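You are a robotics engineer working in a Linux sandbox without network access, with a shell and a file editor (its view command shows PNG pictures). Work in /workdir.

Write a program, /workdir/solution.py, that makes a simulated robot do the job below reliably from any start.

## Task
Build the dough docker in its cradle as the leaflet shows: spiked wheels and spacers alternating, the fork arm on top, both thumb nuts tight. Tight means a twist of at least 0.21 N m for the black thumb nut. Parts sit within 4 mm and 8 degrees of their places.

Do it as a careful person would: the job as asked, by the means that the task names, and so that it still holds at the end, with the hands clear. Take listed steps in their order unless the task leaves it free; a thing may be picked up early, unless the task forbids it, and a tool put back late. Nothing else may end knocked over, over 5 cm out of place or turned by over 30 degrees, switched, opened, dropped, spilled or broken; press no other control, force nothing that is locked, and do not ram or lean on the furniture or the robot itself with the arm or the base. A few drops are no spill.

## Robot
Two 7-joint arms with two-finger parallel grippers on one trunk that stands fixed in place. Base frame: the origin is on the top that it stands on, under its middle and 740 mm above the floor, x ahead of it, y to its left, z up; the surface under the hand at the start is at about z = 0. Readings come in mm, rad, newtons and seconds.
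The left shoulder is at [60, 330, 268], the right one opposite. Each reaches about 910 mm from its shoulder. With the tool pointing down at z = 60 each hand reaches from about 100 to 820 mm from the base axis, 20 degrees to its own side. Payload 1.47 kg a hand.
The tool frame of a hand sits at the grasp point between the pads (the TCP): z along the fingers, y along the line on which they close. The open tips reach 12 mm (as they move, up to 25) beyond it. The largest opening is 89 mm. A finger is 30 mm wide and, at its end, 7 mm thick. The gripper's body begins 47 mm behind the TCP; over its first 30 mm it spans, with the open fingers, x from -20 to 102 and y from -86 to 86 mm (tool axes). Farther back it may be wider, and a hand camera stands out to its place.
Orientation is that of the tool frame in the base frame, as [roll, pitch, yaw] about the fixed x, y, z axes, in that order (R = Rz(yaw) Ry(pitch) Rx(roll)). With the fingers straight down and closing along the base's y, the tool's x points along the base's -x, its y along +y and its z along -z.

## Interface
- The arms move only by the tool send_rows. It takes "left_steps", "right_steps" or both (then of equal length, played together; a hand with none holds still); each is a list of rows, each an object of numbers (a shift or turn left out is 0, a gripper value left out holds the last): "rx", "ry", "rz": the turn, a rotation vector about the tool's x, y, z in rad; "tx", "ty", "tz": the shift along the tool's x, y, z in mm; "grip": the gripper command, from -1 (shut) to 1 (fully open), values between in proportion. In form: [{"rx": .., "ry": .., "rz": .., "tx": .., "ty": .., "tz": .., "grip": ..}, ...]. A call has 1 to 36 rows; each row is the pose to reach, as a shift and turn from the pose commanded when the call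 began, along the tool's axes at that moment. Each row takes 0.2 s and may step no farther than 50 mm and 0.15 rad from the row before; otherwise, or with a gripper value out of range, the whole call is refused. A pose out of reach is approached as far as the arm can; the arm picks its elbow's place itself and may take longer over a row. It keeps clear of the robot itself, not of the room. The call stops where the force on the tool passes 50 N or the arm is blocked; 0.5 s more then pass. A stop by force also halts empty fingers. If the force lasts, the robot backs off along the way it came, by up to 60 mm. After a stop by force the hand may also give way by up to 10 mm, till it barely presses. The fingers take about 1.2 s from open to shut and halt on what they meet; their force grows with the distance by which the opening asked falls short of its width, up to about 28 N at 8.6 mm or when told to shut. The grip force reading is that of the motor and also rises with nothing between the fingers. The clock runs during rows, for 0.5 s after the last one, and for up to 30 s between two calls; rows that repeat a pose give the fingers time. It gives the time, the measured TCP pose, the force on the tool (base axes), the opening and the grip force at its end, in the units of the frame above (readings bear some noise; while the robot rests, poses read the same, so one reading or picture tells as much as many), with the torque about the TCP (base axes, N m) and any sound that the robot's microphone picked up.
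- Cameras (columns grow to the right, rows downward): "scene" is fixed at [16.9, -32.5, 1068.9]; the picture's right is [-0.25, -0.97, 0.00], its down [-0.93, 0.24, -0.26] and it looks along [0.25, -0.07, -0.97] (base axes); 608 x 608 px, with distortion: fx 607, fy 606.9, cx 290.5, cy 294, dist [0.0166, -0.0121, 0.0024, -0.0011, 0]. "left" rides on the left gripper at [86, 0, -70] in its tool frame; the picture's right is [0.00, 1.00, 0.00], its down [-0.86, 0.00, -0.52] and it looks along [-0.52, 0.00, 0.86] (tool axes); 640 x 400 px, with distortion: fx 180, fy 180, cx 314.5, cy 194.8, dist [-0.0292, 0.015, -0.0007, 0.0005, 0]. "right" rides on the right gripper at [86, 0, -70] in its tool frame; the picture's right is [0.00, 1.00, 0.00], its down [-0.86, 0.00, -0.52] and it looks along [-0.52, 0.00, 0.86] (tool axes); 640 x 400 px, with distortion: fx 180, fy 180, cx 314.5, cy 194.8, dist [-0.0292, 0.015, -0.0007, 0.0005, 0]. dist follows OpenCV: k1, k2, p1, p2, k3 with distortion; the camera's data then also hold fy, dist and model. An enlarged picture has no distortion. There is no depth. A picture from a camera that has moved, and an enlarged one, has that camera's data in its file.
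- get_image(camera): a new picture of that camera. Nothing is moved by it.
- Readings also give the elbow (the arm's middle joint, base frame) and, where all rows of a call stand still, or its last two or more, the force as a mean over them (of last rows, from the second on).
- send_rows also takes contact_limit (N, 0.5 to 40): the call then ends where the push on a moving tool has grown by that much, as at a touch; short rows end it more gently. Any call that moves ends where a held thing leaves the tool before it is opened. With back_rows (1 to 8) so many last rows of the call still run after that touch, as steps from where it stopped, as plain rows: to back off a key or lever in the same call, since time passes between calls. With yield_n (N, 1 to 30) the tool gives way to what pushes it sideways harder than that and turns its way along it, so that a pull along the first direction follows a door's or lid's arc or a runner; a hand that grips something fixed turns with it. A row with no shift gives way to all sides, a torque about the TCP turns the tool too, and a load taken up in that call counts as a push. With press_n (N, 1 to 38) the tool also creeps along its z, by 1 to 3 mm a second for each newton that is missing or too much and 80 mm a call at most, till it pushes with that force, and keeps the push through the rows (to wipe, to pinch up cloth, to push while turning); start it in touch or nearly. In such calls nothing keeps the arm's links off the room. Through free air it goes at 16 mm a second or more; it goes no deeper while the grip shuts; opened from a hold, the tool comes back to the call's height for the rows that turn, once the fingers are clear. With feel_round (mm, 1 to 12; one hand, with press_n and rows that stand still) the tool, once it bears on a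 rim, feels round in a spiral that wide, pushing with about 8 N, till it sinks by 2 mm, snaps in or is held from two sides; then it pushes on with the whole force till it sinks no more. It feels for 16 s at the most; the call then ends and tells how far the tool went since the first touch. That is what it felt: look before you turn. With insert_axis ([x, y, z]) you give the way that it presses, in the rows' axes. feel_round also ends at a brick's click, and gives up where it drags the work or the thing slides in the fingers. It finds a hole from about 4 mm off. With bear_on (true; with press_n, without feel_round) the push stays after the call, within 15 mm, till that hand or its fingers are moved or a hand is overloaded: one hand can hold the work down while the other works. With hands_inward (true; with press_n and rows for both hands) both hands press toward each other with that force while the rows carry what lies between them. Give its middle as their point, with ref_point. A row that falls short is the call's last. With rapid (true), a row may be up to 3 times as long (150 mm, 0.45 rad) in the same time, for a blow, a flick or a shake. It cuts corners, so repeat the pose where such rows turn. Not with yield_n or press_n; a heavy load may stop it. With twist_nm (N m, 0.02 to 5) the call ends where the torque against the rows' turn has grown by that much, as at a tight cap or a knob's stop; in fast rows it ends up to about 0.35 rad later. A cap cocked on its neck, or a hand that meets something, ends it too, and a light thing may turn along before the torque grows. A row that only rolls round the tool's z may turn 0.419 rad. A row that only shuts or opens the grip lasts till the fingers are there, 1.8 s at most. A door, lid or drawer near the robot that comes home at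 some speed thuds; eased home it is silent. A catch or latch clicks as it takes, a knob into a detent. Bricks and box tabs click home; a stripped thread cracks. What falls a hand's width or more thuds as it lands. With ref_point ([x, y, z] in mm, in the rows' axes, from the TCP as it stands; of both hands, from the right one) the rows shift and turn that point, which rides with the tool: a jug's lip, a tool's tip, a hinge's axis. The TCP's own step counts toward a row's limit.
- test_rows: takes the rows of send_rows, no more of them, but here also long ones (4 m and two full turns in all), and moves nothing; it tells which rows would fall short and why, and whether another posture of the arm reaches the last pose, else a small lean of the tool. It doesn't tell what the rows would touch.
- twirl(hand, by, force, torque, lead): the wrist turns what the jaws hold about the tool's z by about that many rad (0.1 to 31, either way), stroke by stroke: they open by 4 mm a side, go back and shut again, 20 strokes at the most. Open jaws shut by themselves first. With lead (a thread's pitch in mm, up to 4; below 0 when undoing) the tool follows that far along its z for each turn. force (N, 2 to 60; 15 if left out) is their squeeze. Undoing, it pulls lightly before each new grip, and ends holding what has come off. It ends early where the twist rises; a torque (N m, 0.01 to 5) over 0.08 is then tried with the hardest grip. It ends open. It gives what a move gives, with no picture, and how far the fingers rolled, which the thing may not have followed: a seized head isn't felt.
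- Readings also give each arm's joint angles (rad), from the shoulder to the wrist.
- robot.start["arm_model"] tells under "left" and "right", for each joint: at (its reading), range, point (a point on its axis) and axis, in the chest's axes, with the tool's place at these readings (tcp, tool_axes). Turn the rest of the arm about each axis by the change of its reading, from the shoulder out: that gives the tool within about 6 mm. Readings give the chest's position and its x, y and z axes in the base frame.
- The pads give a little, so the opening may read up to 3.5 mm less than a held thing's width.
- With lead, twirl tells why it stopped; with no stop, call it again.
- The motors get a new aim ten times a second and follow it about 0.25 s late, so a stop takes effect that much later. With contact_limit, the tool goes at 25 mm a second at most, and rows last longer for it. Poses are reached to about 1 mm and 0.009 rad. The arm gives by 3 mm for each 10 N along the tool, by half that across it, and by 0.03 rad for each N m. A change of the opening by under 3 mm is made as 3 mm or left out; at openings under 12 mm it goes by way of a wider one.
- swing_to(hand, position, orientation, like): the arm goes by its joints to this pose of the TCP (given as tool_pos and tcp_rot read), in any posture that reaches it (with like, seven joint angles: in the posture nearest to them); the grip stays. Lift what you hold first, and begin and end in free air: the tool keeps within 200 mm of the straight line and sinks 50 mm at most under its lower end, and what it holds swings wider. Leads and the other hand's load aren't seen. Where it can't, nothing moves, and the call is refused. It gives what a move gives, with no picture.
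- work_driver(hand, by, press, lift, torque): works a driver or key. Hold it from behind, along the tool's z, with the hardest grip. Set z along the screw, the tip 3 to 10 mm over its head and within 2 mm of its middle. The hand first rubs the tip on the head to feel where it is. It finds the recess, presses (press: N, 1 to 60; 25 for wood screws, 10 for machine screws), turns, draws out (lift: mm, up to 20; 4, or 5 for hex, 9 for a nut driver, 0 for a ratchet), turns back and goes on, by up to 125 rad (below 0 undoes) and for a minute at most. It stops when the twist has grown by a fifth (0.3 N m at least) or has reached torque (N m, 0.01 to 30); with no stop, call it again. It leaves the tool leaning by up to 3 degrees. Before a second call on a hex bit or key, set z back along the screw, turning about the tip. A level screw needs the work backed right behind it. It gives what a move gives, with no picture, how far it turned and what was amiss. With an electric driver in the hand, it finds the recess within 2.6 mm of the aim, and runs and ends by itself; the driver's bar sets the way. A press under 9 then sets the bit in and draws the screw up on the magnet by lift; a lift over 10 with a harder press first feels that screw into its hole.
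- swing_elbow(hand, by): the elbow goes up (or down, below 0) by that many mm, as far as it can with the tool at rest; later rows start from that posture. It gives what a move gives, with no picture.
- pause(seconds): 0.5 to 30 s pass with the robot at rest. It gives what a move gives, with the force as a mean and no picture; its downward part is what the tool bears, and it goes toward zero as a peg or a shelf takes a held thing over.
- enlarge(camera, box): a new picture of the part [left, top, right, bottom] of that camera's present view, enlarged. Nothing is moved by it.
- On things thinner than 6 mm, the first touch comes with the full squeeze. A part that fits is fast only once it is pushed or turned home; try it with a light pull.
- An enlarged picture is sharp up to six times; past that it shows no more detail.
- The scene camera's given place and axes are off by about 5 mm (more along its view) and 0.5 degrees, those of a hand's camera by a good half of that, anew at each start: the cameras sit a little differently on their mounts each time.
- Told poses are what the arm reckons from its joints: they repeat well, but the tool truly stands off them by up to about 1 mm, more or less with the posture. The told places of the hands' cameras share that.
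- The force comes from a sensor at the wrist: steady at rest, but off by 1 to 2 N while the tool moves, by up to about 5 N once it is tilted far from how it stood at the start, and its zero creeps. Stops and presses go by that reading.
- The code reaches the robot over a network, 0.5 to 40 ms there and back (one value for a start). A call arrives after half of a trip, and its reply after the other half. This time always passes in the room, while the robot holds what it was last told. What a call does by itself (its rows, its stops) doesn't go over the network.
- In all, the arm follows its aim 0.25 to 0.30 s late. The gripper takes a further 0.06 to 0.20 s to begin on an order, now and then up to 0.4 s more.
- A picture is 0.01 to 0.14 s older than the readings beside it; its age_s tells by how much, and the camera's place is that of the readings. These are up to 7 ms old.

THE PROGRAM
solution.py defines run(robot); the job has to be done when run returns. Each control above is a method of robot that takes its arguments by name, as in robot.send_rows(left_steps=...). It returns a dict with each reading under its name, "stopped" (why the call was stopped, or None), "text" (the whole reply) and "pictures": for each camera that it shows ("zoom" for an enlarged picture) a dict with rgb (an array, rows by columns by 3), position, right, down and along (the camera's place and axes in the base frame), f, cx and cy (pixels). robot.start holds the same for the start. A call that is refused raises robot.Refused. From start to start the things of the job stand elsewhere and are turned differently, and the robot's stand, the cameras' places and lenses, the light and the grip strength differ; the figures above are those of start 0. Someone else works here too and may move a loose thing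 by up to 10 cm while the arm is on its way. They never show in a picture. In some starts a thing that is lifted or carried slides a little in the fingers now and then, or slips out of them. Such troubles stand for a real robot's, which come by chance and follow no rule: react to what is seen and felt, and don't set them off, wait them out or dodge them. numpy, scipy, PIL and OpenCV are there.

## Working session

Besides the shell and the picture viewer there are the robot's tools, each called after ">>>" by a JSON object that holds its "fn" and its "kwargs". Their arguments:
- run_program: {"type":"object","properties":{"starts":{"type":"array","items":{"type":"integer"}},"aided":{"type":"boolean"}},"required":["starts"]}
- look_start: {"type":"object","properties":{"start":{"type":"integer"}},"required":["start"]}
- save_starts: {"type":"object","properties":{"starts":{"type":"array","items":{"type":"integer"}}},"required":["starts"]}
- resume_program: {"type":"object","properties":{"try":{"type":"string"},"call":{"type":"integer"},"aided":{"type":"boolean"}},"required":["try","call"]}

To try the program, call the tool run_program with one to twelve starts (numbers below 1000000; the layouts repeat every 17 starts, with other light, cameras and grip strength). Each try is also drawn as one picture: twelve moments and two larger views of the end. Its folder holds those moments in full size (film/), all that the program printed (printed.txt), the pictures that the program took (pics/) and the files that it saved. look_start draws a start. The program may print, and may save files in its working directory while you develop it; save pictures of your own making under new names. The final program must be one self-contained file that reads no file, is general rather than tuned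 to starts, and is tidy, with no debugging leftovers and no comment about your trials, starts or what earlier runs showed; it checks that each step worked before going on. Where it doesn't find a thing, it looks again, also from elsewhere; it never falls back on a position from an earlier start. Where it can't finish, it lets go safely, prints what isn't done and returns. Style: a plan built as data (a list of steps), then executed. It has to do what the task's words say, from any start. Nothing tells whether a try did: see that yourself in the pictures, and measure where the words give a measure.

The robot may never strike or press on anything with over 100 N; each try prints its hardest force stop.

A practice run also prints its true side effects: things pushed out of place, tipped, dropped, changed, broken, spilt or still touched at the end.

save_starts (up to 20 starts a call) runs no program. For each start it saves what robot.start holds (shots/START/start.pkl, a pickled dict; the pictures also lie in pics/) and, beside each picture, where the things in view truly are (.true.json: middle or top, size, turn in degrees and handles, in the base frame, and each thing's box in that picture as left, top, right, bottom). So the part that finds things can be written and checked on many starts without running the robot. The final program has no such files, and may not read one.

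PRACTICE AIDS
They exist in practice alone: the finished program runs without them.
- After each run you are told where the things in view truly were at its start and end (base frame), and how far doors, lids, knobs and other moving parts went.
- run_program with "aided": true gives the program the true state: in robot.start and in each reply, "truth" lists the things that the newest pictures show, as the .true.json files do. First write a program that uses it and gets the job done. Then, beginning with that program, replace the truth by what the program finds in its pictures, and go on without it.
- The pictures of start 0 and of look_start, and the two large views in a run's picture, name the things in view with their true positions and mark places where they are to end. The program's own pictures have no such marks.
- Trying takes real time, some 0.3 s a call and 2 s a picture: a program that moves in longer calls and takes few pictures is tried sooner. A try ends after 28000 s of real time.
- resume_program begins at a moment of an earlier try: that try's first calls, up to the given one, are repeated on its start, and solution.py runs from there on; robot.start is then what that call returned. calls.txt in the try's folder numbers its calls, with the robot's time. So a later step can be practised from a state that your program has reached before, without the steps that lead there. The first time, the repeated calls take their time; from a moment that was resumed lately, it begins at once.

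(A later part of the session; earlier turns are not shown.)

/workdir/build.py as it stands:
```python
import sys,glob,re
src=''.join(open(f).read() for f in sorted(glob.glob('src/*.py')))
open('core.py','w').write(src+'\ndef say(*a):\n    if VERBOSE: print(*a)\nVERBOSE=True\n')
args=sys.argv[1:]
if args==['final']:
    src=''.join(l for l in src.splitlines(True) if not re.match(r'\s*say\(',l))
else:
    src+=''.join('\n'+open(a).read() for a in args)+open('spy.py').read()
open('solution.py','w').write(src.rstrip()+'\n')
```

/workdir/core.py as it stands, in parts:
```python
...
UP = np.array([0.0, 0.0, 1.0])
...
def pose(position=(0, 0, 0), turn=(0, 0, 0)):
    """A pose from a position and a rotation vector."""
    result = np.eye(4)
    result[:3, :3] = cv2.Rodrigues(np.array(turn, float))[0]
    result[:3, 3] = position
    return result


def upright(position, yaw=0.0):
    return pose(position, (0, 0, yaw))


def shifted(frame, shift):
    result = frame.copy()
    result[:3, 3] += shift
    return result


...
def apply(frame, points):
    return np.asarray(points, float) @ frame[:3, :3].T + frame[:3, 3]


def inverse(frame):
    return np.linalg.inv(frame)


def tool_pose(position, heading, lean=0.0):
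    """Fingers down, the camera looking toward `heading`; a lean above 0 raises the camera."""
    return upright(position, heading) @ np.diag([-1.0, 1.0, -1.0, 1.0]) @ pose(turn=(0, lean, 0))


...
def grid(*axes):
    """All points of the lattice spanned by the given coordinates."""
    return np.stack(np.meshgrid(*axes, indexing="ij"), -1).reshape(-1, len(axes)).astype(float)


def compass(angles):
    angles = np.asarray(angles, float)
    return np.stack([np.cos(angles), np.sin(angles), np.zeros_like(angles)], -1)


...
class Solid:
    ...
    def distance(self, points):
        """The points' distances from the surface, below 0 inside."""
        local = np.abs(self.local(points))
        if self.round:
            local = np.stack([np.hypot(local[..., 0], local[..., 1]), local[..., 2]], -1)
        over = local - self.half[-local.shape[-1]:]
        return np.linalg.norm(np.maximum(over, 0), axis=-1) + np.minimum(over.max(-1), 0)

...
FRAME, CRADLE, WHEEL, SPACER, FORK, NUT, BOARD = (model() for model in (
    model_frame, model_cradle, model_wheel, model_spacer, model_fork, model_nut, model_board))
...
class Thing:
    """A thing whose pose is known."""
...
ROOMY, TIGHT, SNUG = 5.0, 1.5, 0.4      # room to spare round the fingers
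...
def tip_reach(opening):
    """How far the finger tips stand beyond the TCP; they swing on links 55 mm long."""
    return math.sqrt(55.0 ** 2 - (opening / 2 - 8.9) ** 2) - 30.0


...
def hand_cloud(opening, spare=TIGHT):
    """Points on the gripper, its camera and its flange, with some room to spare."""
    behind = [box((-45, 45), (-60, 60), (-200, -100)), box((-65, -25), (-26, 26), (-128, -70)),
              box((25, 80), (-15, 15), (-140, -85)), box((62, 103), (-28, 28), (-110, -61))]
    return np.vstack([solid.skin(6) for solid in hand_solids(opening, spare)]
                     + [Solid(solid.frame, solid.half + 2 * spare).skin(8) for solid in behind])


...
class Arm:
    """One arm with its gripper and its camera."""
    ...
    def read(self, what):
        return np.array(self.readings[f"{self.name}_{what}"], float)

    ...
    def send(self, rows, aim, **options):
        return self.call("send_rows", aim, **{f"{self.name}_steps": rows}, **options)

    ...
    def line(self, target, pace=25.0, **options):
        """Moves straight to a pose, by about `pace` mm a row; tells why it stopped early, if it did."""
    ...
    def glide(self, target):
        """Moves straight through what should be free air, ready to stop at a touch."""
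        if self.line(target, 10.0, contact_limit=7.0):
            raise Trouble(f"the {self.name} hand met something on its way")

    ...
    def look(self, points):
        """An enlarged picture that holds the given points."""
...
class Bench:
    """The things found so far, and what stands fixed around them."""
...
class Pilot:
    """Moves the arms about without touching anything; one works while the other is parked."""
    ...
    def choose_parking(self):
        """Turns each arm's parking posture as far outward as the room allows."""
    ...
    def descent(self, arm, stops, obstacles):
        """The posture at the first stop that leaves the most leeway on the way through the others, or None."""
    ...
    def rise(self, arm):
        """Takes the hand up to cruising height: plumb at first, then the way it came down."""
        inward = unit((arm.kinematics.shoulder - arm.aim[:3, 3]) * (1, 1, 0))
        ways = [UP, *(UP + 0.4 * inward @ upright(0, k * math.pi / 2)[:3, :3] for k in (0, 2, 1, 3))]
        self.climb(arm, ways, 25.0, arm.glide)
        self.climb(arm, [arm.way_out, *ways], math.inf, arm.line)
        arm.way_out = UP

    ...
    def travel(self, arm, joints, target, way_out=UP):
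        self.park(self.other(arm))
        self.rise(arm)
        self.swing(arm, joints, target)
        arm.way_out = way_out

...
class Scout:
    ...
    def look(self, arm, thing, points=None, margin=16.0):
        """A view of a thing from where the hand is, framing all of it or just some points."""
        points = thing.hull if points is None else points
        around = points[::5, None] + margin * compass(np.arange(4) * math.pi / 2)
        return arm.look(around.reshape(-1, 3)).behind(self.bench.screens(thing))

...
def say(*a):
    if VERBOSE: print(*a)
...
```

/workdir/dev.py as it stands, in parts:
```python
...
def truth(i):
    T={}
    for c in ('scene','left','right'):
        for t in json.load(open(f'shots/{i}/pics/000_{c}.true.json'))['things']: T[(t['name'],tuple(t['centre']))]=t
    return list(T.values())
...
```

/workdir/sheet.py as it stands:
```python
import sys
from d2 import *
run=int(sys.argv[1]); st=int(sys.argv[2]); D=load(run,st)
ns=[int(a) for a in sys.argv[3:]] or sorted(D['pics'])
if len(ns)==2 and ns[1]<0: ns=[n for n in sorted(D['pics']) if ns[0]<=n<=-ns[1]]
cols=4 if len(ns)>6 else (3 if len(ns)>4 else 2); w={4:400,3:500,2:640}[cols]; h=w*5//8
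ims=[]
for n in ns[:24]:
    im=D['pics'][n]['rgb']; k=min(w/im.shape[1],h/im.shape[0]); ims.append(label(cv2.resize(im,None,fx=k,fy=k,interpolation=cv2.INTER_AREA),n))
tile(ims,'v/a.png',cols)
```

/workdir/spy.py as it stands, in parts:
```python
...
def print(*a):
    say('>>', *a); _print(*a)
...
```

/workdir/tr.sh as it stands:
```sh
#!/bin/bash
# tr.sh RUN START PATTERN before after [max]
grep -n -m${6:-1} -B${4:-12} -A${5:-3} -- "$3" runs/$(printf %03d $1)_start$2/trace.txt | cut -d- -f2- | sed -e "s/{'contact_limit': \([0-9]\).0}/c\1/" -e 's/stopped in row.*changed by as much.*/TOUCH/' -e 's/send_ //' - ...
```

View /workdir/v/a.png

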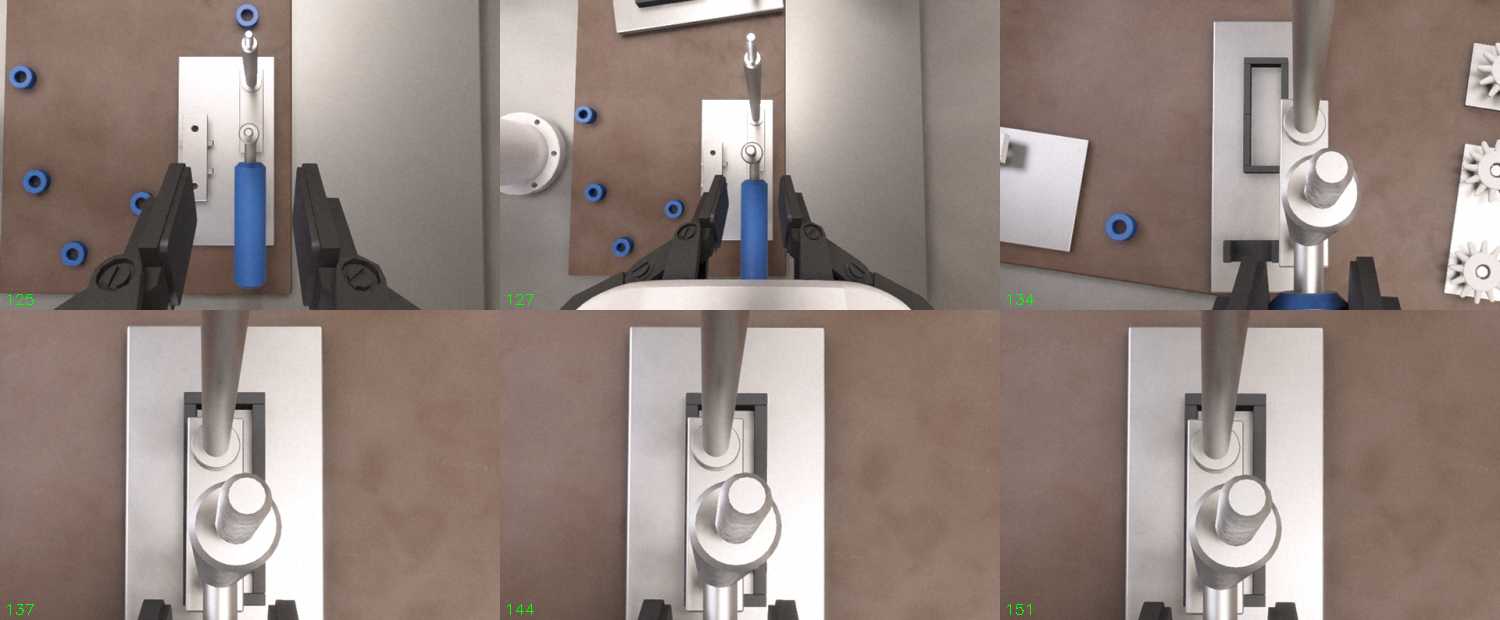

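```bash
cd /workdir && cat replay.py cs.py; export OMP_NUM_THREADS=1; (timeout 1500 python3 replay.py 26 50 > o2.txt 2>&1 &); time python3 replay.py 26 45 | tail -3; W=250 ./tr.sh 26 50 "EXAMINE thumb" 6 12 3
```

```text
import sys,pickle,re,cv2,numpy as np,types
run,st=int(sys.argv[1]),int(sys.argv[2]); d=f'runs/{run:03d}_start{st}'
D=pickle.load(open(d+'/log.pkl','rb'))
src=open(d+'/solution.py').read().split('# ======== development recorder')[0]
M=types.ModuleType('old'); sys.modules['old']=M; M.say=lambda *a:None; M.print=lambda *a:None
exec(compile(src,'old','exec'),M.__dict__)
class Done(BaseException): pass
class Rob:
    class Refused(Exception): pass
    start=D['start']; i=0
    def __getattr__(s,name):
        def call(**kw):
            if s.i>=len(D['calls']): raise Done
            c=D['calls'][s.i]
            if c['call']!=name or (name=='swing_to' and np.abs(np.subtract(kw['position'],c['args']['position'])).max()>.5):
                if name=='swing_to': raise s.Refused('no way')
                print('diverged',c['n'],c['call'],name); raise Done
            s.i+=1; r=dict(c['reply']); r['pictures']={k:dict(p,rgb=cv2.imdecode(p['png'],1),n=c['n']) for k,p in r['pictures'].items()}
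            return r
        return call
rob=Rob(); cases=[]
vi=M.View.__init__
def init(s,p,*a,**k): vi(s,p,*a,**k); s.n=p.get('n')
M.View.__init__=init
V=lambda v:dict(n=v.n,frame=v.frame.copy(),screens=[(s.frame,s.half,s.round) for s in v.screens])
ctx={}
bm=M.best_match
def best_match(shape,guesses,shifts,views,spread,tries=4):
    guesses=list(guesses); r=bm(shape,guesses,shifts,views,spread,tries)
    f=sys._getframe(1); who=f.f_code.co_name; up=f.f_back.f_code.co_name
    if who=='recognise': who,up=up,who
    if who in('sight','follow','check','examine'):
        L=f.f_locals; ex={}
        if who=='sight': ex=dict(tool=L['tool'],load=L['load'].frame.copy(),host=L['host'].frame.copy())
        if who=='check': ex=dict(seat=L['seat'],host=L['host'].frame.copy(),words=L['step'].words)
        cases.append(dict(who=who,up=up,n=rob.i,shape=shape.name,guess=guesses[len(guesses)//2 if who=='sight' else 0],views=[V(v) for v in views],score=r[0],frame=r[1],**ex))
    return r
M.best_match=best_match
try: M.run(rob)
except Done: pass
pickle.dump(cases,open(d+'/cases.pkl','wb')); print(st,rob.i,len(D['calls']),len(cases))
from dims import *
SH={s.name:s for s in KINDS}
_D={}
def cases(run,st):
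    if (run,st) not in _D:
        _D.clear(); _D[run,st]=pickle.load(open(f'runs/{run:03d}_start{st}/log.pkl','rb'))
    C=pickle.load(open(f'runs/{run:03d}_start{st}/cases.pkl','rb'))
    for c in C: c['key']=(run,st); c['sh']=SH[c['shape']]
    return C
def views(c):
    D=_D[c['key']]; out=[]
    for v in c['views']:
        k=next(k for k in D['calls'] if k['n']==v['n']); p=dict(next(iter(k['reply']['pictures'].values()))); p['rgb']=cv2.imdecode(p['png'],1)
        w=View(p,screens=[Solid(*s) for s in v['screens']]); w.frame=v['frame']; w.n=v['n']; out.append(w)
    return out
45 215 215 62
EXAMINE fork arm 0.87 [ 411.27 -560.13   29.52] yaw 89.8 tilt 0.2
hints thumb nut True [(np.float64(0.54), [158.0, -117.0, 7.0]), (np.float64(0.53), [158.0, -117.0, 7.0]), (np.float64(0.34), [205.0, -10.0, 20.0]), (np.float64(0.3), [205.0, -12.0, 22.0]), (np.float64(0.3), [205.0, -12.0, 23.0])]
#107 222s swing r  [117.4, -140.9, 254.7] F [0.0, 0.3, 0.1] w 88.8 0.0 head pan, tilt: [-0.386, 1.004]
#108 enlarge right 
#109 224s swing r  [229.9, -242.6, 254.7] F [-0.4, 0.3, -0.2] w 88.8 0.0 head pan, tilt: [-0.386, 1.004]
#110 enlarge right 
118.13    5.25] yaw -0.0 tilt 0.3
#111 229s swing r  [182.8, 28.9, 254.6] F [-0.6, 0.3, -0.2] w 88.8 0.0 head pan, tilt: [-0.386, 1.004]
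#112 enlarge right 
#113 234s swing r  [135.4, -139.3, 323.0] F [-0.2, 0.4, -0.3] w 88.8 0.1 head pan, tilt: [-0.386, 1.004]
#114 237s swing r  [133.0, -135.2, 254.7] F [-0.1, 0.1, -0.2] w 88.8 0.0 head pan, tilt: [-0.386, 1.004]
#115 enlarge right 
11.36  23.06] yaw 0.0 tilt 1.2
LEVEL 0.2903255439962571 [-0.    0.19  0.96 -0.17  0.58  0.06  0.72 -0.02  0.31  0.29  1.01  0.15  0.65  0.46  0.36  0.52 -3.75  0.06]
PICK right frame [ 470.51 -565.5    18.  ] heading -90 tilt 33 [-36.05   0.    81.44] 27.0
#116 243s swing r  [470.7, -580.1, 259.4] F [-0.1, -0.1, 0.2] w 88.8 0.1 head pan, tilt: [-0.386, 1.004]
#117 244s r  [470.8, -579.9, 259.4] F [-0.3, -0.1, 0.2] w 39.3 0.0 head pan, tilt: [-0.386, 1.004]
#118 enlarge right 
follow frame 0.75 [ 470.59 -565.12   18.09] by [0.08 0.37 0.09] [ 0.15 -0.15 -0.08]
#119 249s r c7 [470.1, -579.3, 150.5] F [-0.1, -0.1, 0.1] w 39.3 0.2 head pan, tilt: [-0.386, 1.004]
#120 enlarge right 
follow frame 0.76 [ 470.55 -565.06   18.29] by [-0.04  0.07  0.2 ] [-0.01 -0.02 -0.03]
#121 251s r c7 [469.6, -579.0, 131.5] F [-0.7, 0.1, 0.2] w 39.3 0.1 head pan, tilt: [-0.386, 1.004]
#122 254s r c5 [470.0, -579.3, 106.5] F [-0.5, -0.1, 0.3] w 39.3 0.2 head pan, tilt: [-0.386, 1.004]
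#123 255s r  [470.0, -579.4, 106.4] F [-0.3, -0.2, 0.4] w 26.8 27.8 head pan, tilt: [-0.386, 1.004]
-
hints thumb nut True []
hints thumb nut False [(np.float64(0.19), [497.0, -548.0, 36.0]), (np.float64(0.18), [477.0, -664.0, 16.0]), (np.float64(0.17), [503.0, -207.0, 27.0]), (np.float64(0.15), [205.0, 152.0, 14.0]), (np.float64(0.13), [332.0, -60.0, 15.0]), (np.float64(0.
#540 1046s swing r  [498.7, -501.9, 255.2] F [-0.6, 0.2, -0.4] w 21.6 0.0 head pan, tilt: [-0.386, 1.004]
#541 enlarge right 
#542 1050s swing r  [446.3, -451.1, 254.6] F [-0.2, 0.4, -0.5] w 21.6 0.0 head pan, tilt: [-0.386, 1.004]
#543 enlarge right 
545.78   22.59] yaw -91.3 tilt 86.8
#544 1054s swing r  [437.9, -686.9, 254.8] F [-0.5, 0.1, -0.6] w 21.6 0.0 head pan, tilt: [-0.386, 1.004]
#545 enlarge right 
#546 1058s swing r  [366.8, -669.6, 255.4] F [-0.8, 0.2, -0.8] w 21.6 0.0 head pan, tilt: [-0.386, 1.004]
#547 enlarge right 
EXAMINE thumb nut 0.37 [ 473.25 -667.41   25.58] yaw 0.2 tilt 71.6
#548 1063s swing r  [501.5, -159.9, 255.2] F [-0.1, 0.1, -0.6] w 21.6 0.1 head pan, tilt: [-0.386, 1.004]
#549 enlarge right 
#550 1067s swing r  [407.9, -148.2, 255.3] F [-0.4, 0.2, -0.7] w 21.6 0.0 head pan, tilt: [-0.386, 1.004]
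#551 enlarge right 
EXAMINE thumb nut 0.45 [ 505.27 -196.04   16.61] yaw -0.5 tilt 78.8
#552 1071s swing r  [182.2, 111.6, 255.2] F [-0.4, 0.1, -0.4] w 21.6 0.1 head pan, tilt: [-0.386, 1.004]
#553 enlarge right 
real	1m21.254s
user	1m20.139s
sys	0m0.825s
```

```bash
cd /workdir && grep -n "EXAMINE thumb\|PICK.*thumb\|LAY\|>>" runs/026_start50/trace.txt | cut -c1-160 | head -30; W=200 ./tr.sh 26 50 "PICK right thumb" 0 48 | sed 's/ head pan.*\]//'
```

```text
135:EXAMINE thumb nut 0.8 [ 158.   -118.13    5.25] yaw -0.0 tilt 0.3
141:EXAMINE thumb nut 0.78 [204.93 -11.36  23.06] yaw 0.0 tilt 1.2
537:LAY [ 294.34 -470.53   19.54] tilt 0
643:PICK right thumb nut [ 158.   -118.13    4.96] heading -92 tilt 0 [-0.    0.   20.66] 30.0
679:>> Trouble with the thumb nut tight on the axle: the right hand met something on its way down.
708:EXAMINE thumb nut 0.55 [ 505.61 -545.78   22.59] yaw -91.3 tilt 86.8
713:EXAMINE thumb nut 0.37 [ 473.25 -667.41   25.58] yaw 0.2 tilt 71.6
718:EXAMINE thumb nut 0.45 [ 505.27 -196.04   16.61] yaw -0.5 tilt 78.8
723:EXAMINE thumb nut 0.44 [204.57 153.7   12.17] yaw 2.8 tilt 84.3
728:EXAMINE thumb nut 0.26 [318.36 -72.18  24.35] yaw -3.7 tilt 70.4
733:EXAMINE thumb nut 0.33 [330.91 -54.26   6.68] yaw -9.4 tilt 92.6
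738:EXAMINE thumb nut 0.31 [369.48 -82.6   25.02] yaw -117.6 tilt 167.9
743:EXAMINE thumb nut 0.38 [472.2  104.35  14.21] yaw -9.9 tilt 68.0
748:EXAMINE thumb nut 0.31 [368.18 -83.49  29.45] yaw -118.5 tilt 143.4
753:EXAMINE thumb nut 0.32 [467.65 -63.14  26.34] yaw -77.4 tilt 70.6
758:EXAMINE thumb nut 0.32 [371.18  98.59  28.32] yaw -12.6 tilt 36.5
763:EXAMINE thumb nut 0.3 [454.97   3.34  31.05] yaw 55.3 tilt 146.9
768:EXAMINE thumb nut 0.35 [369.33   7.3   28.55] yaw -61.5 tilt 141.5
807:EXAMINE thumb nut 0.37 [ 470.32 -626.43   29.84] yaw 0.2 tilt 93.5
812:EXAMINE thumb nut 0.47 [ 505.59 -468.9     1.81] yaw -95.8 tilt 97.6
817:EXAMINE thumb nut 0.49 [ 505.05 -592.34   18.95] yaw -0.2 tilt 78.9
822:EXAMINE thumb nut 0.37 [ 472.3  -667.88   27.34] yaw -0.0 tilt 71.6
828:EXAMINE thumb nut 0.33 [405.15 361.6   16.08] yaw -168.1 tilt 144.9
833:EXAMINE thumb nut 0.43 [465.81 111.53  13.61] yaw 0.0 tilt 81.1
840:EXAMINE thumb nut 0.36 [451.85 157.15  22.5 ] yaw 0.1 tilt 68.9
845:EXAMINE thumb nut 0.34 [209.89 163.68  11.95] yaw 0.5 tilt 63.5
851:EXAMINE thumb nut 0.38 [ 405.31 -699.39   19.4 ] yaw -0.1 tilt 80.8
856:EXAMINE thumb nut 0.36 [349.42 105.13  12.95] yaw 88.6 tilt 92.6
862:EXAMINE thumb nut 0.3 [281.44 336.46  28.54] yaw 32.4 tilt 89.2
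867:EXAMINE thumb nut 0.41 [328.96 -42.54  27.2 ] yaw -178.9 tilt 72.5
118.13    4.96] heading -92 tilt 0 [-0.    0.   20.66] 30.0
#491 898s swing r  [157.6, -117.9, 252.7] F [-0.8, 0.3, -0.5] w 38.4 0.1
#492 900s r  [158.3, -118.0, 253.1] F [-0.6, 0.4, -0.6] w 42.4 0.0
#493 enlarge right 
follow thumb nut 0.82 [ 158.19 -117.91    4.96] by [0.19 0.23 0.  ] [ 0.03 -0.   -0.  ]
#494 test_rows  every row is in reach
#495 908s r c7 [158.0, -118.7, 70.3] F [-0.5, 0.0, -0.2] w 42.4 0.0
#496 enlarge right 
follow thumb nut 0.72 [ 158.2  -117.87    4.  ] by [ 0.01  0.04 -0.96] [0.29 0.1  0.  ]
#497 test_rows  every row is in reach
#498 909s r c7 [157.9, -118.1, 49.7] F [-0.6, 0.2, -0.4] w 42.4 0.0
#499 test_rows  every row is in reach
#500 912s r c5 [158.2, -117.8, 24.9] F [-0.1, 0.1, -0.6] w 42.4 0.1
#501 913s r  [158.2, -117.8, 25.0] F [-0.5, 0.3, -0.2] w 28.9 27.8
#502 test_rows  every row is in reach
#503 915s r c7 [158.4, -118.0, 49.7] F [-0.2, 0.3, -0.7] w 28.9 27.9
#504 test_rows  every row is in reach
#505 917s r  [157.9, -118.4, 252.7] F [-0.6, 0.4, -0.6] w 28.9 28.1
#506 920s swing r  [295.8, -336.9, 252.9] F [-0.3, 0.4, -0.5] w 28.9 27.8
#507 enlarge right 
follow frame 0.78 [ 405.02 -262.12   22.83] by [-0.18  0.41 -0.2 ] [-0.06  0.07  0.  ]
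#508 922s r  [321.3, -255.7, 252.8] F [-0.7, 0.3, -0.5] w 28.9 28.1
#509 923s r c7 [321.2, -256.0, 222.9] F [-0.4, 0.1, -0.5] w 28.9 27.8
#510 enlarge right 
follow frame 0.68 [ 404.88 -262.15   23.08] by [-0.14 -0.03  0.25] [-0.   -0.05 -0.15]
held 0.69 [-0.39  0.11 21.07] by [-0.36  0.33  0.07] [0.1  2.27 0.01]
#511 925s r c7 [321.6, -254.2, 216.2] F [-0.6, 0.1, -0.7] w 28.9 27.7
#512 927s r c4 [321.0, -255.0, 199.4] F [-0.6, 0.3, -0.4] w 28.9 28.1
height 2.3 of 0.0 5.4 (-0.4, 0) at [-1.   0.1]
#513 928s r  [321.1, -254.9, 199.8] F [-0.4, 0.3, -0.9] w 42.0 0.1
#514 932s r c7 [321.0, -255.3, 206.5] F [-0.2, 0.1, -0.5] w 42.0 0.0
#515 933s r c5 [321.4, -255.2, 201.9] F [-0.3, 0.3, -0.2] w 42.0 0.0
#516 986s twirl r {'by': 15.0, 'force': 15, 'torque': 0.3, 'lead': 1.0} [321.1, -255.2, 204.8] F [-0.3, 0.2, -0.4] w 21.6 0.2 fingers rolled: 14.992 strokes: 6
#517 991s r c7 [321.2, -255.4, 204.5] F [-0.2, 0.2, 2.2] w 22.0 0.2
#518 996s r c7 [320.6, -255.1, 204.4] F [-0.8, -0.2, 2.9] w 22.0 0.4
#519 997s r c5 [320.5, -255.3, 204.5] F [-0.8, 0.1, 0.9] w 21.6 0.4 TOUCH
>> Trouble with the thumb nut tight on the axle: the right hand met something on its way down.
#520 999s r c7 [321.2, -255.5, 229.7] F [-0.5, 0.4, -0.5] w 21.6 0.1
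#521 999s r  [320.9, -254.8, 252.6] F [-0.6, 0.4, -0.6] w 21.6 0.0
#522 1003s swing r  [297.0, -255.0, 289.5] F [-0.5, 0.3, -0.4] w 21.6 0.0
#523 enlarge right 
hints thumb nut True []
hints thumb nut False []
#524 1010s swing r  [240.8, -536.1, 290.2] F [-0.2, 0.3, -0.7] w 21.6 0.1
#525 enlarge right 
#526 1012s swing r  [419.4, -645.8, 289.9] F [-0.6, 0.2, -0.7] w 21.6 0.0
#527 enlarge right 
#528 1016s swing r  [334.4, -399.5, 289.7] F [-0.4, 0.2, -0.6] w 21.6 0.1
#529 enlarge right 
```

```bash
cd /workdir && python3 sheet.py 26 50 108 110 493 496 510 112; python3 - <<'E'
from d2 import *
for i in range(17): print(i,[(np.round(t['centre']).tolist(),t.get('tilt')) for t in truth(i) if 'nut' in t['name']])
E
grep -h "EXAMINE thumb" runs/026_start{34,43,35,44,41,45,49}/trace.txt runs/022_*/trace.txt | awk '$4>0.55' | cut -c19-
```

```text
0 []
1 []
2 []
3 []
4 []
5 []
6 []
7 []
8 []
9 []
10 []
11 []
12 []
13 []
14 []
15 []
16 []
0.75 [214.74 106.57  25.08] yaw -0.0 tilt 0.8
0.75 [170.67 240.83  22.18] yaw 0.0 tilt 0.9
0.79 [216.91 337.02  22.52] yaw 0.0 tilt 0.8
0.83 [156.52 281.9   22.19] yaw -0.0 tilt 0.2
0.8 [ 243.31 -131.17   22.86] yaw -30.2 tilt 0.8
0.81 [ 283.51 -132.05   23.33] yaw -60.1 tilt 0.7
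0.78 [227.5   85.29  24.72] yaw -0.0 tilt 0.3
0.57 [185.77 219.59  16.48] yaw -1.8 tilt 50.6
0.63 [ 484.87 -378.66   13.08] yaw 178.7 tilt 93.2
0.73 [185.36 219.57  14.33] yaw -5.8 tilt 53.4
0.75 [257.89 131.91  23.3 ] yaw 90.5 tilt 1.1
0.79 [245.01 131.11  23.13] yaw 0.0 tilt 0.7
0.82 [267.95 270.2   23.23] yaw -0.0 tilt 0.9
0.71 [271.97 160.14  21.41] yaw -15.0 tilt 1.1
0.82 [262.57 145.2   22.93] yaw 0.0 tilt 1.0
0.77 [185.32 178.08  12.39] yaw -7.8 tilt 35.6
0.84 [257.51 128.04  21.39] yaw -29.7 tilt 0.3
0.82 [205.67 246.45  22.26] yaw 0.0 tilt 1.0
0.78 [133.67  94.12  11.62] yaw -4.4 tilt 34.3
0.82 [293.31 288.62  22.52] yaw -0.0 tilt 0.6
0.58 [176.57 231.04  13.48] yaw -121.1 tilt 91.8
0.68 [ 484.89 -339.9    12.13] yaw -87.9 tilt 95.3
0.58 [ 210.35 -551.08   15.21] yaw 179.9 tilt 90.7
0.62 [176.53 231.55  14.63] yaw 66.8 tilt 86.6
0.77 [275.08 175.88  22.88] yaw 115.8 tilt 0.3
0.76 [215.1  106.64  22.9 ] yaw -0.0 tilt 0.8
0.74 [170.39 242.11  23.76] yaw 0.0 tilt 0.8
0.68 [226.37  85.07  22.9 ] yaw -0.0 tilt 0.8
0.68 [184.83 217.78  16.76] yaw -1.5 tilt 55.3
0.86 [232.6   33.5   22.84] yaw 0.0 tilt 1.1
0.81 [172.6  100.06  22.32] yaw 0.0 tilt 0.3
0.82 [183.12 118.31  22.68] yaw -0.0 tilt 1.0
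0.81 [261.81 146.01  21.71] yaw 0.0 tilt 1.0
0.82 [185.01 178.61  12.53] yaw -4.4 tilt 35.0
0.79 [256.11 127.96  21.92] yaw -59.9 tilt 1.2
0.82 [156.93 283.3   21.86] yaw -0.0 tilt 0.4
0.81 [217.24 338.72  22.54] yaw 0.0 tilt 0.5
0.79 [245.73 130.56  23.41] yaw -0.0 tilt 0.5
0.65 [244.45 128.96  17.48] yaw -117.8 tilt 146.9
0.84 [268.06 270.06  21.66] yaw -0.0 tilt 1.2
0.88 [160.6  224.34  22.89] yaw 0.0 tilt 0.6
0.82 [211.77 197.6   24.05] yaw -0.0 tilt 0.7
0.83 [ 157.94 -116.63    7.79] yaw 0.0 tilt 178.3
0.77 [204.79 -10.79  22.27] yaw 0.0 tilt 0.1
```

View /workdir/v/a.png

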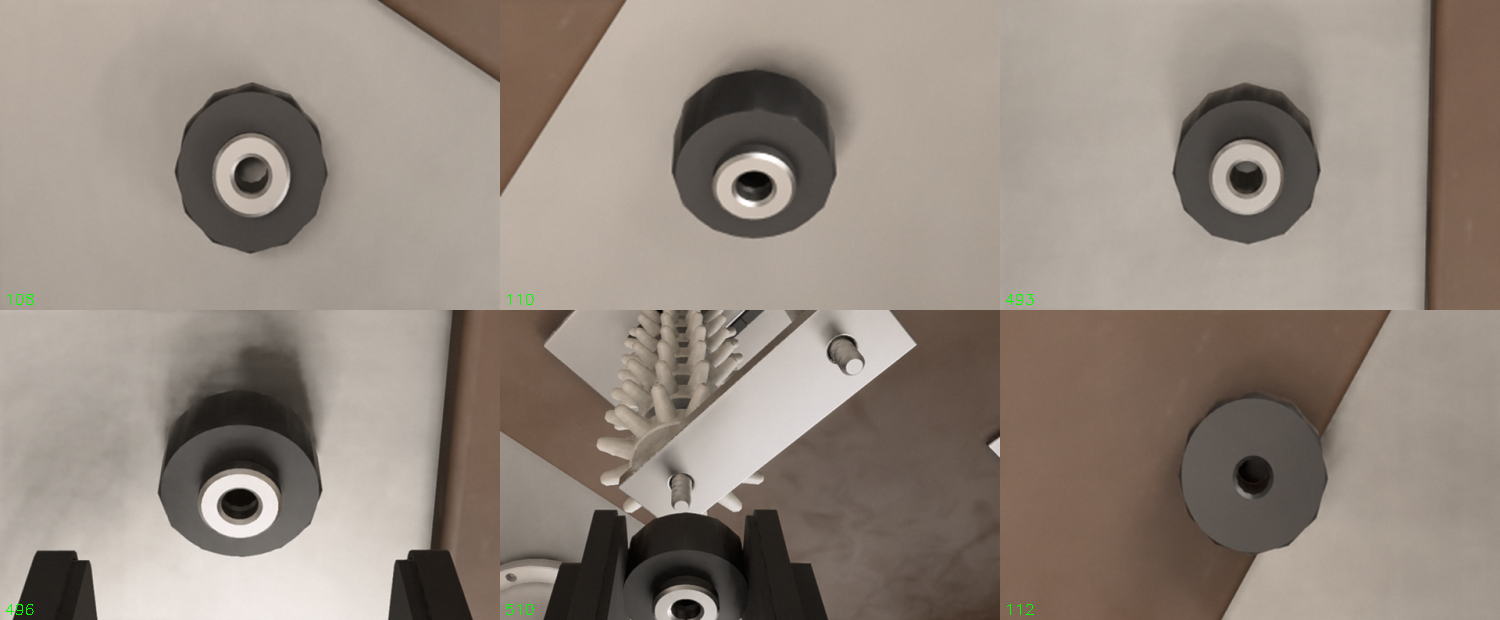

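```bash
cd /workdir && W=200 ./tr.sh 26 34 "shut to 0" 16 8 2 | sed 's/ head pan.*\]//' | grep -v test_rows; echo; W=200 ./tr.sh 26 43 "shut to 0" 16 30 1 | sed 's/ head pan.*\]//' | grep -v test_rows
```

```text
CHECK spiked wheel 6 on the axle 0.73 [-0.14  0.18 -0.38] [-0.14 -0.06 -0.29]
PICK right spacer [ 137.4  -401.96   12.4 ] heading 90 tilt 30 [ 7.5   3.97 33.92] 12
#503 895s swing r  [141.9, -520.2, 257.3] F [0.4, -0.8, -0.2] w 66.8 0.1
#504 897s r  [141.9, -520.2, 257.3] F [0.4, -0.8, -0.4] w 16.8 0.1
#505 enlarge right 
follow spacer 0.92 [ 136.83 -401.45   12.01] by [-0.57  0.51 -0.39] [ 0.48  0.3  -0.  ]
#507 905s r c7 [141.1, -421.7, 87.4] F [0.4, -1.1, -0.4] w 16.8 0.0
#508 enlarge right 
follow spacer 0.89 [ 136.76 -401.86   12.49] by [-0.08 -0.41  0.48] [ 0.4   0.03 -0.  ]
#510 907s r c7 [141.1, -412.4, 70.8] F [0.2, -1.2, -0.6] w 16.8 0.1
#512 910s r c5 [141.3, -412.7, 45.8] F [0.4, -1.0, 0.0] w 16.8 0.0
#513 911s r  [141.3, -412.6, 45.7] F [0.2, -1.0, -0.2] w 0.0 23.1
#514 912s r  [141.3, -412.6, 45.6] F [0.2, -1.1, -0.3] w 16.8 0.3
>> Trouble with the spacer 6 on the axle: the fingers shut to 0 mm, which is not the spacer.
#516 914s r c7 [141.3, -412.2, 70.9] F [0.2, -0.7, -0.4] w 16.8 0.0
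#518 916s r  [141.0, -520.3, 258.3] F [0.5, -1.0, -0.4] w 16.8 0.1
#519 918s swing r  [140.7, -544.5, 289.9] F [0.6, -0.1, -1.4] w 16.8 0.1
#520 enlarge right 
hints spacer True [(np.float64(0.48), [117.0, -409.0, 4.0])]
#521 920s swing r  [227.0, -413.1, 254.8] F [0.6, -0.1, -1.7] w 16.8 0.2
-
EXAMINE spacer 0.96 [ 116.33 -409.08    4.7 ] yaw -0.0 tilt 0.2
PICK right spacer [ 116.33 -409.08    4.5 ] heading 105 tilt 30 [-4.5  -0.01 31.96] 22
#525 955s swing r  [152.3, -540.8, 257.5] F [0.2, -0.7, -0.3] w 16.8 0.0
#526 956s r  [152.3, -540.8, 257.4] F [0.2, -0.8, -0.3] w 26.9 0.1
#527 enlarge right 
follow spacer 0.96 [ 116.15 -409.02    4.52] by [-0.18  0.06  0.02] [ 0.12 -0.06 -0.  ]
#529 965s r c7 [124.2, -437.2, 72.6] F [0.4, -1.0, -0.1] w 26.9 0.0
#530 enlarge right 
follow spacer 0.93 [ 116.   -409.08    4.55] by [-0.15 -0.06  0.03] [ 0.15 -0.04 -0.  ]
#532 966s r c7 [121.1, -428.1, 55.3] F [0.6, -0.9, -0.2] w 26.9 0.1
#534 970s r c5 [121.4, -428.1, 30.5] F [0.4, -0.7, 0.1] w 26.9 0.0 TOUCH
#535 971s r  [121.3, -428.2, 30.7] F [0.1, -1.2, 0.8] w 0.0 22.3
#536 972s r  [121.3, -428.1, 30.7] F [0.1, -1.0, -0.3] w 26.9 0.0
>> Trouble with the spacer 6 on the axle: the fingers shut to 0 mm, which is not the spacer.
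#538 974s r c7 [121.5, -428.2, 55.7] F [0.2, -0.8, -0.1] w 26.9 0.2
#540 976s r  [151.2, -541.4, 258.4] F [0.3, -1.0, -0.3] w 26.9 0.0
#541 978s swing r  [172.0, -553.2, 290.1] F [0.5, -0.1, -1.3] w 26.9 0.1
#542 enlarge right 
hints spacer True [(np.float64(0.33), [116.0, -404.0, 3.0])]
#543 980s swing r  [120.3, -514.0, 254.6] F [0.9, -0.1, -1.1] w 26.9 0.1

#324 628s swing r  [323.9, -217.4, 255.1] F [0.4, 0.4, -0.1] w 37.6 0.1
#325 enlarge right 
#326 632s swing r  [272.6, -268.8, 254.9] F [0.7, 0.4, 0.1] w 37.6 0.0
#327 enlarge right 
EXAMINE spacer 0.83 [ 322.9  -172.05   18.2 ] yaw -119.8 tilt 0.7
PICK right spacer [ 322.9  -172.05   18.5 ] heading -150 tilt 0 [-0.    0.   21.88] 25.0
#328 635s swing r  [323.1, -171.6, 252.5] F [0.5, 0.3, 0.1] w 37.6 0.0
#329 enlarge right 
follow spacer 0.96 [ 323.08 -171.94   18.58] by [0.18 0.11 0.08] [-0.04 -0.08 -0.  ]
#330 642s r c7 [322.9, -172.3, 85.5] F [0.5, 0.5, 0.6] w 37.6 0.1
#331 enlarge right 
follow spacer 0.96 [ 323.19 -171.9    19.19] by [0.11 0.04 0.61] [0.13 0.03 0.  ]
#332 644s r c7 [323.3, -172.2, 65.8] F [0.7, 0.3, 0.1] w 37.6 0.1
#333 646s r c5 [323.1, -172.2, 41.1] F [0.5, 0.5, 0.3] w 37.6 0.0
#334 648s r  [323.0, -172.4, 41.0] F [0.5, 0.5, 0.4] w 0.0 19.6
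#335 649s r  [323.0, -172.4, 41.0] F [0.4, 0.4, 0.4] w 36.8 0.1
>> Trouble with the spacer 4 on the axle: the fingers shut to 0 mm, which is not the spacer.
#336 651s r c7 [323.5, -171.7, 66.1] F [0.6, 0.4, 0.1] w 36.8 0.0
#337 653s r  [322.6, -171.7, 252.3] F [0.8, 0.2, 0.2] w 36.8 0.1
#338 655s swing r  [343.4, -159.8, 289.3] F [0.5, 0.2, 0.2] w 36.8 0.0
#339 enlarge right 
hints spacer True [(np.float64(0.53), [261.0, -146.0, 18.0])]
#340 657s swing r  [220.7, -168.8, 255.0] F [0.6, 0.2, -0.1] w 36.8 0.1
#341 enlarge right 
#342 661s swing r  [202.1, -239.0, 255.3] F [0.5, 0.2, 0.1] w 36.8 0.0
#343 enlarge right 
EXAMINE spacer 0.92 [ 261.07 -145.43   18.64] yaw -0.0 tilt 0.5
PICK right spacer [ 261.07 -145.43   18.5 ] heading -135 tilt 0 [ 0.   -0.   21.88] 25.0
#344 665s swing r  [261.6, -145.0, 253.2] F [0.6, 0.3, 0.4] w 36.8 0.1
#345 enlarge right 
follow spacer 0.95 [ 261.   -145.72   18.51] by [-0.08 -0.29  0.01] [-0.02  0.06 -0.  ]
#346 673s r c7 [261.3, -145.9, 85.4] F [0.8, 0.4, 0.2] w 36.8 0.1
#347 enlarge right 
follow spacer 0.95 [ 261.06 -145.74   18.67] by [ 0.07 -0.01  0.16] [-0.06  0.02 -0.  ]
#348 674s r c7 [261.3, -146.3, 66.3] F [0.9, 0.4, 0.3] w 36.8 0.0
#349 677s r c5 [260.9, -145.8, 40.7] F [0.5, 0.1, -0.1] w 36.8 0.1
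#350 679s r  [261.1, -145.8, 40.7] F [0.7, 0.3, -0.1] w 24.8 28.0
#351 680s r c7 [261.0, -146.5, 65.9] F [0.7, 0.2, -0.1] w 24.8 28.1
#352 682s r  [260.5, -146.1, 253.1] F [0.3, 0.2, -0.1] w 24.8 27.8
#353 684s swing r  [203.7, -93.2, 252.6] F [0.5, 0.4, 0.3] w 24.8 27.7
#354 enlarge right 
follow frame 0.86 [305.3   -7.17  23.05] by [ 0.11  0.05 -0.06] [0.   0.02 0.01]
#355 686s r  [220.9, -10.1, 253.4] F [0.3, 0.0, 0.3] w 24.8 27.5
#356 688s r c7 [220.5, -10.0, 219.6] F [0.7, 0.2, 0.1] w 24.8 28.1
#357 enlarge right 
follow frame 0.85 [305.51  -7.16  22.96] by [ 0.21  0.01 -0.1 ] [ 0.01 -0.1  -0.03]
held 0.9 [-0.34  0.47 22.56] by [-0.31  0.53  0.53] [ 0.42 -0.22  0.  ]
```

```bash
cd /workdir && cat e6.py | head -30; grep -n " 50[0-9] \|^50[0-9]\|^52[0-9]" runs/026_start34/calls.txt | cut -c1-120 | head -30; cat > e7.py <<'E'
def rake_tool(point, bearing, roll, side=1):
    """Low edge of the shut fingers at the point; hand leaning toward the bearing."""
    T = tool_pose(point, bearing + side * math.pi / 2) @ pose(turn=(-side * roll, 0, 0))
    e = 7 * np.sign(-T[2, 1])
    return T @ pose((0, -e, -tip_reach(0)))
def run(robot):
    readings = dict(robot.start)
    bench = Bench(robot.start, [Arm(robot, readings, name) for name in ("right", "left")])
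    pilot = Pilot(bench); arm = bench.arms[0]
    bench.board = upright((305, -172, 14)); pilot.choose_parking()
    bench.things.append(Thing(FRAME, upright((345, -194, 23), math.radians(36))))
    P, BEAR, DRAG, Z = EXP
    obstacles = pilot.obstacles(arm)
    for side in (1, -1):
        goal = rake_tool(np.array(P, float), math.radians(BEAR), math.radians(32), side)
        say('z', goal[:3, 2], 'x', goal[:3, 0], [round(float(s.distance(apply(goal, hand_cloud(0, SNUG))).min()), 1) for s in bench.rig])
        near = shifted(goal, 25 * UP); top = shifted(near, -goal[:3, 2] * 230)
        joints = pilot.descent(arm, (top, near, goal), obstacles)
        if joints is not None: break
    pilot.travel(arm, joints, top, -goal[:3, 2])
    arm.send([{"grip": -1.0}], arm.aim)
    arm.glide(near)
    pts = np.array(P) + grid((-40, 40), (-40, 40), (-15,))
    arm.look(pts)
    arm.line(shifted(goal, 4 * UP), 2.5, contact_limit=3.0)
    arm.line(shifted(goal, -Z * UP), 1.0, contact_limit=3.0)
    say('edge at', apply(arm.tool @ inverse(goal), P))
    arm.look(pts)
    start = arm.aim
    for d in (10, 20, 35, 60):
        arm.line(shifted(start, d * compass(math.radians(DRAG))), 4.0)
        arm.look(pts + d * compass(math.radians(DRAG)))
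    pilot.rise(arm)
    arm.look(pts + 30 * compass(math.radians(DRAG)))
EXP = ((139.5, -404, 21), -43, -43, 3)
E
python3 build.py e7.py; python3 - <<'E'
from d2 import *
exec(open('e7.py').read())
for side in (1,-1): g=rake_tool(np.array((139.5,-404,21)),math.radians(-43),.56,side); print(g, apply(g,hand_cloud(0,0))[apply(g,hand_cloud(0,0))[:,2].argmin()])
E
```

```text
import re, pickle
def run(robot):
    readings = dict(robot.start)
    R, L = [Arm(robot, readings, name) for name in ("right", "left")]
    def probe(arm, base, d, z, r0=400, lean=-math.pi / 2):
        hd = math.atan2(-d[1], -d[0])
        pre, end = tool_pose(base + r0 * d + z * UP, hd, lean), tool_pose(base + z * UP, hd, lean)
        rows = [dict(zip(("tx", "ty", "tz", "rx", "ry", "rz"), twist_between(arm.aim, s).ravel().tolist())) for s in (pre, end)]
        t = robot.test_rows(**{arm.name + '_steps': rows})['text']
        m = re.search(r'\(row (\d): (.*?); short by ([\d.]+) mm and ([\d.]+) rad', t)
        return '%d:%.0f%s' % (z, float(m[3]) - 24.3, 'B' if 'body' in m[2] else 'A' if 'other' in m[2] else m[2]) if m and m[1] == '2' else '%d:?(%s)' % (z, t[:30] if not m else m[2][-15:])
    base = np.array([60, -330, 0.]); d = compass(math.radians(50))
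    R.swing(R.parking)
    T0 = tool_pose((380, 50, 330), math.radians(-130), -1.2)
    L.swing(max(L.kinematics.postures(T0), key=lambda j: min(L.kinematics.leeway(j), .3)), T0)
    L.open_to(0)
    say('axes', R.kinematics.forward(R.joints)[2][:2], L.kinematics.forward(L.parking)[2][:2])
    for b in (-40, -15, 10):
        R.swing(R.folded(-math.radians(b)))
        say('right bearing', b, *[probe(L, base, d, z) for z in (170, 200, 230, 265, 300, 330, 370)])
    R.swing(R.parking)
    for a in (0, 30, -20):
        say('pole', a, *[probe(L, np.zeros(3), compass(math.radians(a)), z, 300) for z in (20, 60, 150, 270, 400, 550)])
    say('own', *[probe(L, np.array([60, 330, 0.]), compass(math.radians(-20)), z, 300) for z in (30, 80, 95, 110, 150, 200, 265, 300)])
500:500 864.4 s test_rows
501:501 865.5 s send_rows
502:502 865.5 s enlarge
503:503 895.1 s swing_to
504:504 896.7 s send_rows
505:505 896.7 s enlarge
506:506 896.8 s test_rows
507:507 905.2 s send_rows
508:508 905.2 s enlarge
509:509 905.3 s test_rows
520:520 917.6 s enlarge
521:521 919.5 s swing_to
522:522 919.5 s enlarge
523:523 921.3 s swing_to
524:524 921.4 s enlarge
525:525 954.6 s swing_to
526:526 955.5 s send_rows
527:527 955.6 s enlarge
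528:528 955.8 s test_rows
529:529 964.9 s send_rows
[[  -0.68   -0.62   -0.39  144.59]
 [  -0.73    0.58    0.36 -408.75]
 [   0.      0.53   -0.85   45.29]
 [   0.      0.      0.      1.  ]] [ 149.73 -393.03   21.  ]
[[   0.68    0.62   -0.39  144.59]
 [   0.73   -0.58    0.36 -408.75]
 [   0.     -0.53   -0.85   45.29]
 [   0.      0.      0.      1.  ]] [ 129.27 -414.97   21.  ]
```

>>> {"fn": "resume_program", "kwargs": {"try": "026_start34", "call": 502}}

```text
start 34: the program ran to its end; ended at 894 s after 29 calls; force stops 0; side effects: none; picture: runs/027_start34/film.png
truly, at the start (base frame, mm): docker cradle middle [329.0, -205.0, 56.0], turned 37.0 degrees; docker frame middle [420.0, -465.0, 95.0], turned -90.0 degrees; spiked wheel middle [405.0, 20.0, 31.0], turned -90.0 degrees; spacer middle [300.0, -370.0, 19.0], turned -90.0 degrees; spiked wheel middle [405.0, 108.0, 31.0], turned -90.0 degrees; spacer middle [272.0, -408.0, 19.0], turned 89.0 degrees; spiked wheel middle [405.0, 196.0, 31.0], turned -90.0 degrees; spacer middle [287.0, -549.0, 19.0], turned 31.0 degrees; spiked wheel middle [315.0, 20.0, 31.0], turned -90.0 degrees; spacer middle [213.0, -510.0, 19.0], turned -136.0 degrees; spiked wheel middle [315.0, 108.0, 31.0], turned -90.0 degrees; spacer middle [138.0, -402.0, 12.0], turned 156.0 degrees; spiked wheel middle [315.0, 196.0, 31.0], turned -90.0 degrees; spiked wheel middle [225.0, 20.0, 31.0], turned -90.0 degrees; fork arm middle [361.0, -460.0, 29.0], turned -90.0 degrees; black thumb nut middle [171.0, 242.0, 23.0], turned 172.0 degrees
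truly, at the end (base frame, mm): docker cradle middle [329.0, -205.0, 56.0], turned 37.0 degrees; docker frame middle [345.0, -194.0, 100.0], turned 36.0 degrees; spiked wheel middle [277.0, -244.0, 58.0], turned -144.0 degrees; spiked wheel middle [277.0, -244.0, 114.0], turned -144.0 degrees; spacer middle [277.0, -244.0, 105.0], turned 111.0 degrees; spiked wheel middle [405.0, 196.0, 31.0], turned -90.0 degrees; spiked wheel middle [277.0, -244.0, 39.0], turned -144.0 degrees; spiked wheel middle [276.0, -244.0, 95.0], turned -144.0 degrees; spacer middle [135.0, -403.0, 11.0], turned 161.0 degrees; spiked wheel middle [276.0, -244.0, 133.0], turned -174.0 degrees; spacer middle [277.0, -244.0, 124.0], turned -96.0 degrees; spiked wheel middle [277.0, -244.0, 77.0], turned -174.0 degrees; fork arm middle [361.0, -460.0, 29.0], turned -90.0 degrees; black thumb nut middle [171.0, 242.0, 23.0], turned 172.0 degrees; black thumb nut middle [215.0, 107.0, 23.0], turned -66.0 degrees; frame rack middle [392.0, -452.0, 46.0], turned -90.0 degrees
```

```bash
cd /workdir && sed 's/ head pan.*\]//' runs/027_start34/trace.txt | grep -v "test_rows\|enlarge" | cut -c1-170; python3 sheet.py 27 34
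```

```text
z [-0.39  0.36 -0.85] x [-0.68 -0.73  0.  ] [343.6, 992.2, 7.1, 19.6, 626.7, 639.1]
#4 868s swing r  [233.8, -492.2, 265.2] F [0.3, -0.5, -0.9] M [0.13, 0.1, -0.03] w 66.8 0.0
#5 870s send_ r  [233.8, -492.1, 265.2] F [0.0, -0.6, -0.6] M [0.12, 0.05, -0.05] w 0.0 20.5
#7 880s send_ r {'contact_limit': 7.0} [144.5, -408.2, 70.2] F [0.4, -0.7, -0.6] M [0.14, 0.09, -0.03] w 0.0 21.0
#10 882s send_ r {'contact_limit': 3.0} [144.4, -408.4, 49.3] F [0.3, -0.5, -0.8] M [0.12, 0.1, -0.03] w 0.0 20.6
#12 884s send_ r {'contact_limit': 3.0} [144.6, -408.6, 46.3] F [-0.1, -0.9, -0.1] M [0.18, 0.1, -0.06] w 0.0 20.7 stopped in row 6 (right hand): the force on the tool ch
edge at [ 139.51 -403.9    22.  ]
#15 885s send_ r  [152.0, -415.2, 46.4] F [0.5, -0.7, -0.8] M [0.14, 0.13, -0.02] w 0.0 21.5
#18 886s send_ r  [159.6, -422.0, 46.3] F [0.0, -0.6, -1.0] M [0.14, 0.07, -0.05] w 0.0 21.3
#21 888s send_ r  [170.3, -432.9, 46.1] F [0.3, -0.9, -0.9] M [0.17, 0.09, -0.05] w 0.0 20.7
#24 890s send_ r  [188.6, -449.1, 46.4] F [0.3, -0.5, -0.9] M [0.13, 0.11, -0.05] w 0.0 21.0
#27 891s send_ r {'contact_limit': 7.0} [188.9, -449.9, 71.7] F [0.2, -0.8, -0.8] M [0.16, 0.09, -0.05] w 0.0 21.1
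#28 894s send_ r  [271.7, -527.0, 252.9] F [0.1, -0.9, -0.8] M [0.18, 0.08, -0.05] w 0.0 21.1
```

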